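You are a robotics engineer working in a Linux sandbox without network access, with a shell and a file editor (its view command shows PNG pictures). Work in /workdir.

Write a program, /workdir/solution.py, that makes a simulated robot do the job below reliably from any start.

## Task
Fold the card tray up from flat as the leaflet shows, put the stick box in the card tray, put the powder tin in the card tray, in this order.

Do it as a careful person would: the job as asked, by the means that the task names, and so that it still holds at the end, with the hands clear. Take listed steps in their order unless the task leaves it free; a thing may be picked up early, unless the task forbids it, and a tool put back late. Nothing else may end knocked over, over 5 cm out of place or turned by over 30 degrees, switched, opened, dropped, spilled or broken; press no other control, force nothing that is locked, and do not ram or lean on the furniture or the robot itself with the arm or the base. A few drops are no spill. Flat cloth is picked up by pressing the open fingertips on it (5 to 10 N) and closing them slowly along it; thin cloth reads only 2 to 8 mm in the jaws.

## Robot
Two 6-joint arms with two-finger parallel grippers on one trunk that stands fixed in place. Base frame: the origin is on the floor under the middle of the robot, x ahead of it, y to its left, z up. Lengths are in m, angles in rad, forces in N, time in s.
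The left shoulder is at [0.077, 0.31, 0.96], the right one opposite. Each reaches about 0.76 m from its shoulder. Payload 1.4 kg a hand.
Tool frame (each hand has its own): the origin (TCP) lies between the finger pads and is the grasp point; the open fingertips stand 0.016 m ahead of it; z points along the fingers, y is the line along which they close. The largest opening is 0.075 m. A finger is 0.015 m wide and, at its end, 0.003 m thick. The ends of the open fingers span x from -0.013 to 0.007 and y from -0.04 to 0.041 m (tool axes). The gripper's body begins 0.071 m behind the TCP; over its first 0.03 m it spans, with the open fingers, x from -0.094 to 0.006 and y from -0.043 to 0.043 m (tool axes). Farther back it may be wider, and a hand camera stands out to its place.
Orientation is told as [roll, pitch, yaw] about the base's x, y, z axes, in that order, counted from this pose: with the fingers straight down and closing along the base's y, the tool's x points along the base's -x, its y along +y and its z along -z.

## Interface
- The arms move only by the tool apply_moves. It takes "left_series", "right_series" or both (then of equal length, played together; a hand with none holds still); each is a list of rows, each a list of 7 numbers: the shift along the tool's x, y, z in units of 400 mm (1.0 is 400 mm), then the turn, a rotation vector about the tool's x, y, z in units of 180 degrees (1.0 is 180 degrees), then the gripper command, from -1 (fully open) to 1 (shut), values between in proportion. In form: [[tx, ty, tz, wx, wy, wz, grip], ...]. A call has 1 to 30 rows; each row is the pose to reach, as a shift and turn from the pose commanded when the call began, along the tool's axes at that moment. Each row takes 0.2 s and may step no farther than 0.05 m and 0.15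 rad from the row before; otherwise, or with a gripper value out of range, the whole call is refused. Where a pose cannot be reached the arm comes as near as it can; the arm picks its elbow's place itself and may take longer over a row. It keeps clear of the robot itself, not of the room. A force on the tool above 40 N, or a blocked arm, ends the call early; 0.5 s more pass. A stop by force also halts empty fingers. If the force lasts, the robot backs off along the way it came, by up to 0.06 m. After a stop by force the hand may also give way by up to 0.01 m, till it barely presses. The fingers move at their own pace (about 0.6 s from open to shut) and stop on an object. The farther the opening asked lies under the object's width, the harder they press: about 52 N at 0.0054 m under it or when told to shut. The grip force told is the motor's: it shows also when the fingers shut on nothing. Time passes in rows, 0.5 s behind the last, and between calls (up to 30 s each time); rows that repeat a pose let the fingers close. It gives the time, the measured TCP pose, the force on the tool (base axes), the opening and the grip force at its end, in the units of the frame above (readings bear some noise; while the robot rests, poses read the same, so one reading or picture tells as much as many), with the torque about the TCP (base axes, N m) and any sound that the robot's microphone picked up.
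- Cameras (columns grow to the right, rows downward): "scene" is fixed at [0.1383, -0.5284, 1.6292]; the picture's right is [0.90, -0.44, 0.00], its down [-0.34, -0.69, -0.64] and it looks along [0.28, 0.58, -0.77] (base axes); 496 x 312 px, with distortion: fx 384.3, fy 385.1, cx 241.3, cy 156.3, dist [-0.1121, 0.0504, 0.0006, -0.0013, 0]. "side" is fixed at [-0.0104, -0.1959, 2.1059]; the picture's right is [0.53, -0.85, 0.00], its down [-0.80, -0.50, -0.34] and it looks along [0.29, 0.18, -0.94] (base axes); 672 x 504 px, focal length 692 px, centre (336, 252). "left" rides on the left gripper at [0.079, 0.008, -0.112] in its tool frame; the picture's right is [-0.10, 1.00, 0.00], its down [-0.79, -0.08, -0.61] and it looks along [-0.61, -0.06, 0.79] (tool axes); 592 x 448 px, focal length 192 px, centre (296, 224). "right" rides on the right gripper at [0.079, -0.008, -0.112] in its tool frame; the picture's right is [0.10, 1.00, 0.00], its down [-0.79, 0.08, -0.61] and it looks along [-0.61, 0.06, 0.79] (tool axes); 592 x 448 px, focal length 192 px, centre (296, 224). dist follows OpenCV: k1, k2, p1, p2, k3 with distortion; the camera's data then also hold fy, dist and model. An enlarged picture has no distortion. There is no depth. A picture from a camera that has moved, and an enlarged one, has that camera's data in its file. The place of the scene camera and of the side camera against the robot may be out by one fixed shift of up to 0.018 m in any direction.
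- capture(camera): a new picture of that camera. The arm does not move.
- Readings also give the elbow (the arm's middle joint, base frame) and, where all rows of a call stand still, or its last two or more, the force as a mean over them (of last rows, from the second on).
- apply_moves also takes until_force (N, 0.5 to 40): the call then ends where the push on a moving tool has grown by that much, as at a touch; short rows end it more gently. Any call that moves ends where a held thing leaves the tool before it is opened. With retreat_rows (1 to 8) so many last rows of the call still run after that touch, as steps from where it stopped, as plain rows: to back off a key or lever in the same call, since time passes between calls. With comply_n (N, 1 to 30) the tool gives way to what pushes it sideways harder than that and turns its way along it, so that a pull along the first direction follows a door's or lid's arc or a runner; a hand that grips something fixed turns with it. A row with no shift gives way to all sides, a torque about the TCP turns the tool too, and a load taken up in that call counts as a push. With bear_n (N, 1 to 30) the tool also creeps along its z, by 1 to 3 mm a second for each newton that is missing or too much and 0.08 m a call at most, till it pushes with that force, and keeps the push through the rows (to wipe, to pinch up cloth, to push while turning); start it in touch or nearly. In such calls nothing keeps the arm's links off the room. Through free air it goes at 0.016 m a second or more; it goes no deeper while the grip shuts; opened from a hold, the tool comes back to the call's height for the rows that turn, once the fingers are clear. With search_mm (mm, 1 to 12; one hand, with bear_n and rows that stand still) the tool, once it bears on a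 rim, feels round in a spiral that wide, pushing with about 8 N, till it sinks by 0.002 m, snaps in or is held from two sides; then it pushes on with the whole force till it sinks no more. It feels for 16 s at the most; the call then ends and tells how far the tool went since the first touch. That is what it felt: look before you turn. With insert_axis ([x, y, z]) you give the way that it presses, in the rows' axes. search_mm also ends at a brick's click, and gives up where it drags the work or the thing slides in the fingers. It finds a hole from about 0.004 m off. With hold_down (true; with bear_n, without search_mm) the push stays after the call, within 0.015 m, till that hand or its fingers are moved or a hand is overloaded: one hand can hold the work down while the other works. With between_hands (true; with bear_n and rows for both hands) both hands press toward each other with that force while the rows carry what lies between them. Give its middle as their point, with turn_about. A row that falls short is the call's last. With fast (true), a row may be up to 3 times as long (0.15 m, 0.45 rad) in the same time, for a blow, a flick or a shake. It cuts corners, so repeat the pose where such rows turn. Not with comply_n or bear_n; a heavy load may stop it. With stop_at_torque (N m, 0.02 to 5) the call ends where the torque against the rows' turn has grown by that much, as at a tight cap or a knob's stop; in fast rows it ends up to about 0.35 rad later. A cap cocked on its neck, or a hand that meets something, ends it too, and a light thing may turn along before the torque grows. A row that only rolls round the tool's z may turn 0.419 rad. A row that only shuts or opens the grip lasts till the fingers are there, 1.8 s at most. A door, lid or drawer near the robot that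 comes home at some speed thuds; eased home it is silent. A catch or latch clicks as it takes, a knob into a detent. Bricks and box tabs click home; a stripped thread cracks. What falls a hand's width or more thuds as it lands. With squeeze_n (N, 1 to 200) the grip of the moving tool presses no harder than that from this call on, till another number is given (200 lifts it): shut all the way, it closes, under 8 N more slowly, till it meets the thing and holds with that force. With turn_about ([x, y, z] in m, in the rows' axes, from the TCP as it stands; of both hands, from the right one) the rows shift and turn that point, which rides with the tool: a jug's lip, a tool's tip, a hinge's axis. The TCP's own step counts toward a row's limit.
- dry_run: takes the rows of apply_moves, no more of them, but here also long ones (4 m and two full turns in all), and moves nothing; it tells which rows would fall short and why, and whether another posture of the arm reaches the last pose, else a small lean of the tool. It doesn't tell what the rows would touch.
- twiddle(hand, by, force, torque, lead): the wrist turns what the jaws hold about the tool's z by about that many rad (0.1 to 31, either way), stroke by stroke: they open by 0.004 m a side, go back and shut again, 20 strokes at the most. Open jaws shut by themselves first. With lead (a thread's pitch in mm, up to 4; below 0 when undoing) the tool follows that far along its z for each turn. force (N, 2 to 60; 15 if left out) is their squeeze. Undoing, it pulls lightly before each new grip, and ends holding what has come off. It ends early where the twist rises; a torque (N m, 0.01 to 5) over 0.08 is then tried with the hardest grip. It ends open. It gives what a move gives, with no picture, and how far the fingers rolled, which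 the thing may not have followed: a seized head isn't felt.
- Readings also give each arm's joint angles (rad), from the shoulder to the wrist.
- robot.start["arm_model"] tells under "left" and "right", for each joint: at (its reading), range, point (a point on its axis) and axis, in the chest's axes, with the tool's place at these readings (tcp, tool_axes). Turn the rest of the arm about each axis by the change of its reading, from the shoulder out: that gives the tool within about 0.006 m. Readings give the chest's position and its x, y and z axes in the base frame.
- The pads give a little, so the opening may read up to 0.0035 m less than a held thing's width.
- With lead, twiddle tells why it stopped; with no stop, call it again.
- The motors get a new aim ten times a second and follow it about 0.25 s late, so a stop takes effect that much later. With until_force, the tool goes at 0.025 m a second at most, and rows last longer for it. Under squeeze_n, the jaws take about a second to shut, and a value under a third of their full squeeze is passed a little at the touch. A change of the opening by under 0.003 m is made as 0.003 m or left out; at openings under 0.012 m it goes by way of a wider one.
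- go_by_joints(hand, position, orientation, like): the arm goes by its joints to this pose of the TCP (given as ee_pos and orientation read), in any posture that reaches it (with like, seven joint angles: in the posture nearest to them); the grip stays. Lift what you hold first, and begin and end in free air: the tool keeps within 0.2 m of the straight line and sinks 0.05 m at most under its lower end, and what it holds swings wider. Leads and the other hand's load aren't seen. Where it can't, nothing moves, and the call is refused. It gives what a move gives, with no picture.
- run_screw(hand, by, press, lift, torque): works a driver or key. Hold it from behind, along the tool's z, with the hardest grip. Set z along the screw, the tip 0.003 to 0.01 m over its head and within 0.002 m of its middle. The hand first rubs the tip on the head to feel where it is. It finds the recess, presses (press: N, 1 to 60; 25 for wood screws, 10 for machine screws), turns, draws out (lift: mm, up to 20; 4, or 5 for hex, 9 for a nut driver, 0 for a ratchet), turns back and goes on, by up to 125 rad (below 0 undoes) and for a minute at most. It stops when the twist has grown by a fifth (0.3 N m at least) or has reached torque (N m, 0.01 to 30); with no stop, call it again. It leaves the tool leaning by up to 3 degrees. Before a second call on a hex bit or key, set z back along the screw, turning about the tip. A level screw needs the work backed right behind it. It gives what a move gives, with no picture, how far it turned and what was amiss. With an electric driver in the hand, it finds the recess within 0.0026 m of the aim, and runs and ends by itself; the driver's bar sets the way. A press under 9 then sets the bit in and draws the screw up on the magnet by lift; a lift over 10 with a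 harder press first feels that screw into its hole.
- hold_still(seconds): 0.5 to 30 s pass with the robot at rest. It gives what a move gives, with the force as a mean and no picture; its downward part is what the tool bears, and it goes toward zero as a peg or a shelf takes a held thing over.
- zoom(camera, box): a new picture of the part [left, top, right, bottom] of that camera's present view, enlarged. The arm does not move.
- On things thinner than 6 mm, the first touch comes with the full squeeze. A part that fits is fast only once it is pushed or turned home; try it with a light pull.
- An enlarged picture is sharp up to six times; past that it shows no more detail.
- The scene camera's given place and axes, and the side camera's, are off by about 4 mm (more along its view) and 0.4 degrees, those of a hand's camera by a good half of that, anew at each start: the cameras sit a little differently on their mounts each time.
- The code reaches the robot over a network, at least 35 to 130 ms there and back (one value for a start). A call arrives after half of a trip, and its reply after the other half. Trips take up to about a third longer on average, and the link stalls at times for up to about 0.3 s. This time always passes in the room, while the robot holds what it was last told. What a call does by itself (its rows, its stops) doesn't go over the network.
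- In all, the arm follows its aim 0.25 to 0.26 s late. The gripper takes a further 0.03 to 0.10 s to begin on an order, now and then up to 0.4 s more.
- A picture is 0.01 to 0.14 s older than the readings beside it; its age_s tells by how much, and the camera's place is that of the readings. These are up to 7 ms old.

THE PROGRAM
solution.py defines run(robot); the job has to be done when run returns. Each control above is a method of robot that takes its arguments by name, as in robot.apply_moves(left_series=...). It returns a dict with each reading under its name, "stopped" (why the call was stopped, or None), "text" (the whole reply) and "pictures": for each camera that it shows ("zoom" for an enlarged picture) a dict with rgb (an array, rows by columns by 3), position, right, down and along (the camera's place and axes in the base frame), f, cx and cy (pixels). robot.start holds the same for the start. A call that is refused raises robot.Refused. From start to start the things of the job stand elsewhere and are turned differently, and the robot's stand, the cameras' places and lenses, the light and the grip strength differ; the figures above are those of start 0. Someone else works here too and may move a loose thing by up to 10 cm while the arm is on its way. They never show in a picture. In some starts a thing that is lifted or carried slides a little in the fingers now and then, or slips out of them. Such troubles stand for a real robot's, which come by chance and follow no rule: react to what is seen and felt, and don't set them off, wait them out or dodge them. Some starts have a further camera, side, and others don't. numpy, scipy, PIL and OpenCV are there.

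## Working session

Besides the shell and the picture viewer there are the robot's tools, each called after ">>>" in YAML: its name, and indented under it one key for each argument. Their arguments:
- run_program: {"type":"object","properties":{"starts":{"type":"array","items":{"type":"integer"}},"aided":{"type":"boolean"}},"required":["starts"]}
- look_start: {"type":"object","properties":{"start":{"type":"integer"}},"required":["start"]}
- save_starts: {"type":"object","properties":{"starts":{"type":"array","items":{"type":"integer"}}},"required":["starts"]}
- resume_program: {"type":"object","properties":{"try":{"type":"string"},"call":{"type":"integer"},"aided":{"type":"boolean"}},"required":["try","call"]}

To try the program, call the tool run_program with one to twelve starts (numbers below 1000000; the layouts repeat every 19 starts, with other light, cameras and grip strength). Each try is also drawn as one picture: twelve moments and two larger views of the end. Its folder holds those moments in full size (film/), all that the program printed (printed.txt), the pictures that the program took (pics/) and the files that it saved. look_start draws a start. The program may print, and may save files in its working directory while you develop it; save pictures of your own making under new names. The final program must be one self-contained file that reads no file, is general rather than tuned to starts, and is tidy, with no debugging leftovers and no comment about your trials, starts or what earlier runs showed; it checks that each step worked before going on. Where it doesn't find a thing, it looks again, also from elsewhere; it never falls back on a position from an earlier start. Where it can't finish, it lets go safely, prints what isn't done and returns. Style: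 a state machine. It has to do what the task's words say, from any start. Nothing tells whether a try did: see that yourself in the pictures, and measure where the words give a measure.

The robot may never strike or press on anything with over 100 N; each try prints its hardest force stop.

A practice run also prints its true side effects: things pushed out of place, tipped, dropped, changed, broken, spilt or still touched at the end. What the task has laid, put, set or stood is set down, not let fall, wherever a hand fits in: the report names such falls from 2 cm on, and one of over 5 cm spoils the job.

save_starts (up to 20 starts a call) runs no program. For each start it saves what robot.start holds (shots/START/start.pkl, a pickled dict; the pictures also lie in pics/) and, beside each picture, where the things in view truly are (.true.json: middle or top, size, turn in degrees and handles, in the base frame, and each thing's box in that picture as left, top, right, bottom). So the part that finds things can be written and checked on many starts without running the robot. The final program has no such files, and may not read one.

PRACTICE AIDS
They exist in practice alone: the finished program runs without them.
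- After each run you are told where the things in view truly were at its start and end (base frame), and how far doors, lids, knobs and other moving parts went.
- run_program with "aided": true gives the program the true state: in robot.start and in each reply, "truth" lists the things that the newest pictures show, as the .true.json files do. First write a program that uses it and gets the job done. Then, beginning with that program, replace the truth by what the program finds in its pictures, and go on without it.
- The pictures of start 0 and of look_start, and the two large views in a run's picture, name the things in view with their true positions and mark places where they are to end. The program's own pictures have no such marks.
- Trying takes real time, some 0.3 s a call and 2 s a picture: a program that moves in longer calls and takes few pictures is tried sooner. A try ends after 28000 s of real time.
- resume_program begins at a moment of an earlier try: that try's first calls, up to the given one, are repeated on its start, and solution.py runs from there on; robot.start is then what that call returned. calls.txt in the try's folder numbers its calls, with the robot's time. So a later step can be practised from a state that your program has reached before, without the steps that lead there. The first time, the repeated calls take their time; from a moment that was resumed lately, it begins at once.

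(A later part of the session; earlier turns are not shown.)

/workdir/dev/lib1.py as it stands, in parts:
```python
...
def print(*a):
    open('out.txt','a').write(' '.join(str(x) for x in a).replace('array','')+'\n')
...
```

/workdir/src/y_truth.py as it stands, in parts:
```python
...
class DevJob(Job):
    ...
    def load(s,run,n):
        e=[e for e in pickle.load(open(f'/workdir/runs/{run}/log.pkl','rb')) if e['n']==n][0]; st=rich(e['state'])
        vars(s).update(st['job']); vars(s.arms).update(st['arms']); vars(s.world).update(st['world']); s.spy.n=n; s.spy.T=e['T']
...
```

View /tmp/m.png

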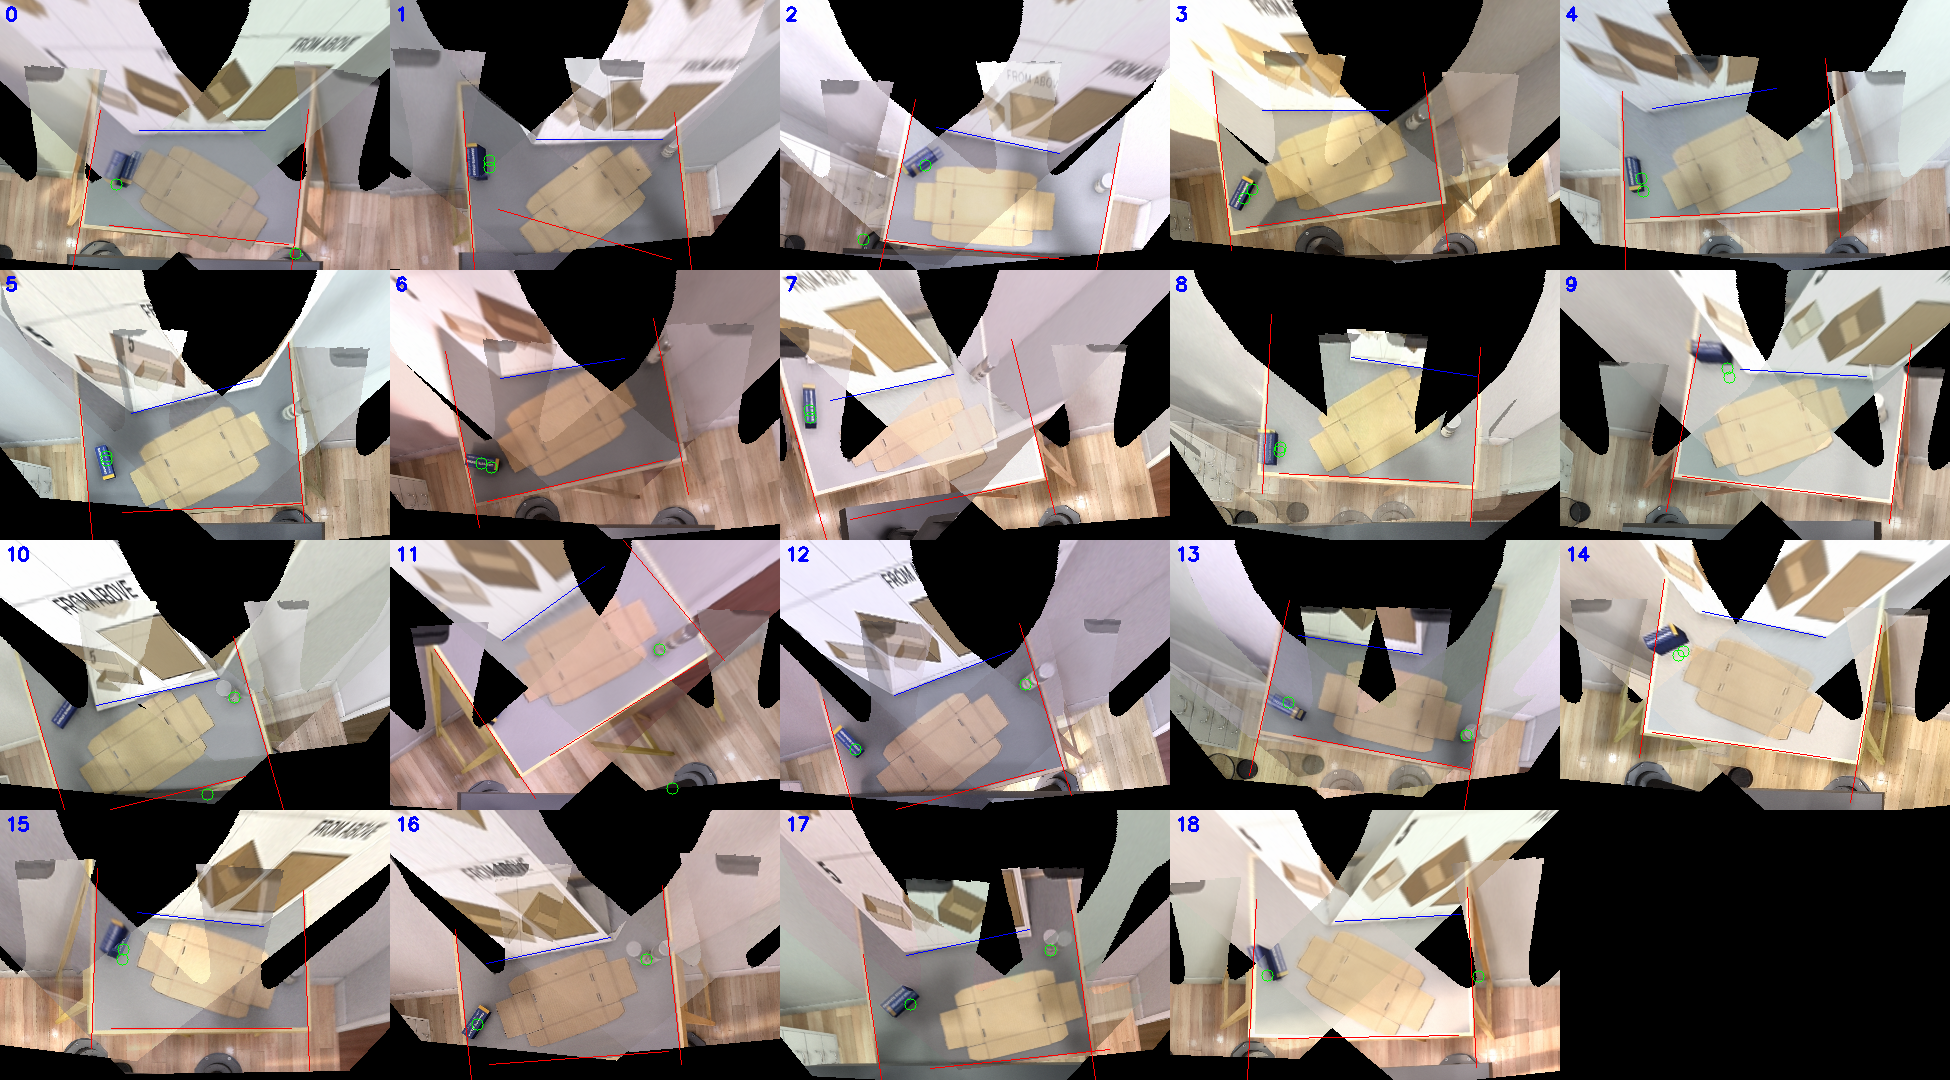

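```bash
cd /workdir && ls runs/058_start16; sed -n '/^STATE=/,$p' runs/058_start16/*.py 2>/dev/null | head -30; sed 's/  */ /g; s/ L e [-0-9]* [-0-9]*//' runs/058_start16/out.txt | head -24; grep -h -o "TROUBLE.*" runs/05*/out.txt | cut -c1-330 | sort -u | head -5; python3 -c "
import pickle
L=pickle.load(open('runs/058_start16/log.pkl','rb'))
for n in ('capture','zoom','hold_still'):
    e=[e for e in L if e['name']==n][0]; print(n,[k for k in e['r'] if not k.startswith(('left','right','chest'))],[(p['rgb'].shape,p['f']) for p in e['r'].get('pictures',{}).values()])"
```

```text
calls.txt
film
film.png
log.pkl
out.txt
pics
printed.txt
solution.py
STATE=('057_start16',236); START=16
def exp(g):
    f=g.world.folds; h='right'; hold=stance(90)
    w=Way(vec(105,0,19),hold,0,pace=5)
    g.move(h,[w],squeeze_n=10); g.st(h,w); say(g.arms.reading['right_grip_force'])
    for F in (5,10,15):
        g.move(h,[w._replace(force=-F*Z,wait=0.5)]); g.st(h,w)
    g.zoomat('side',(90,0,20),70); zoomtip(g,'right',TIP,110)
    g.move(h,[w]); g.st(h,w)
    for o in (13,18,40):
        try: g.move(h,[w._replace(opening=o,wait=1)])
        except Trouble as t: say(t)
        g.st(h,w)
    g.move(h,[w._replace(opening=40,at=vec(105,0,90),pace=15)]); g.st(h,w)
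    g.arms.call('capture',camera='right')
    g.zoomat('side',(0,0,20),110)
237 r [105 0 19] [-6 1 7] F [-2 2 5] w9 W 86 88 o 1 0 0 R e 90 90 o 90 69 111
13.2
239 r [105 0 19] [-5 1 7] F [-1 1 10] w9 W 86 88 o 1 0 0 R e 90 90 o 90 69 111
SOUND 240 heard click, click
241 r [105 0 19] [-6 1 5] F [ 1 -1 13] w9 W 87 88 o 1 0 0 R e 90 90 o 90 80 100
243 r [105 0 19] [-5 2 -3] F [ 0 0 13] w9 W 88 88 o 1 0 0 R e 90 90 o 90 80 100
246 r [105 0 19] [-5 1 -1] F [-1 1 3] w9 W 88 88 o 1 0 0 R e 90 90 o 90 80 100
248 r [105 0 19] [-4 2 -2] F [-1 1 -1] w13 W 88 88 o 1 0 0 R e 90 90 o 90 80 99
250 r [105 0 19] [-2 -1 -4] F [-2 3 0] w18 W 88 88 o 1 0 0 R e 90 90 o 90 80 99
252 r [105 0 19] [-2 -2 -4] F [-1 0 0] w40 W 88 88 o 1 0 0 R e 90 90 o 90 80 99
253 r [105 0 19] [ 0 -2 69] F [ 1 -1 -3] w40 W 88 88 o 1 0 0 R e 90 90 o 90 80 99
TROUBLE 228 the right arm stopped short: row 1 (row 1: the arm can't take that pose from this posture; short by 0.0 m and 0.052 rad)
TROUBLE 258 the right arm stopped short: stopped in row 1 (right hand): the held thing left the tool; the commanded pose is now the measured one
capture ['stopped', 'text', 'taken', 'truth', 'pictures'] [((448, 592, 3), 192.1)]
zoom ['stopped', 'text', '4.80 times; it has an f, cx and cy of its own', 'truth', 'pictures'] [((504, 672, 3), 3323.3)]
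hold_still ['stopped', 'text', 'time_s', 'truth', 'pictures'] []
```

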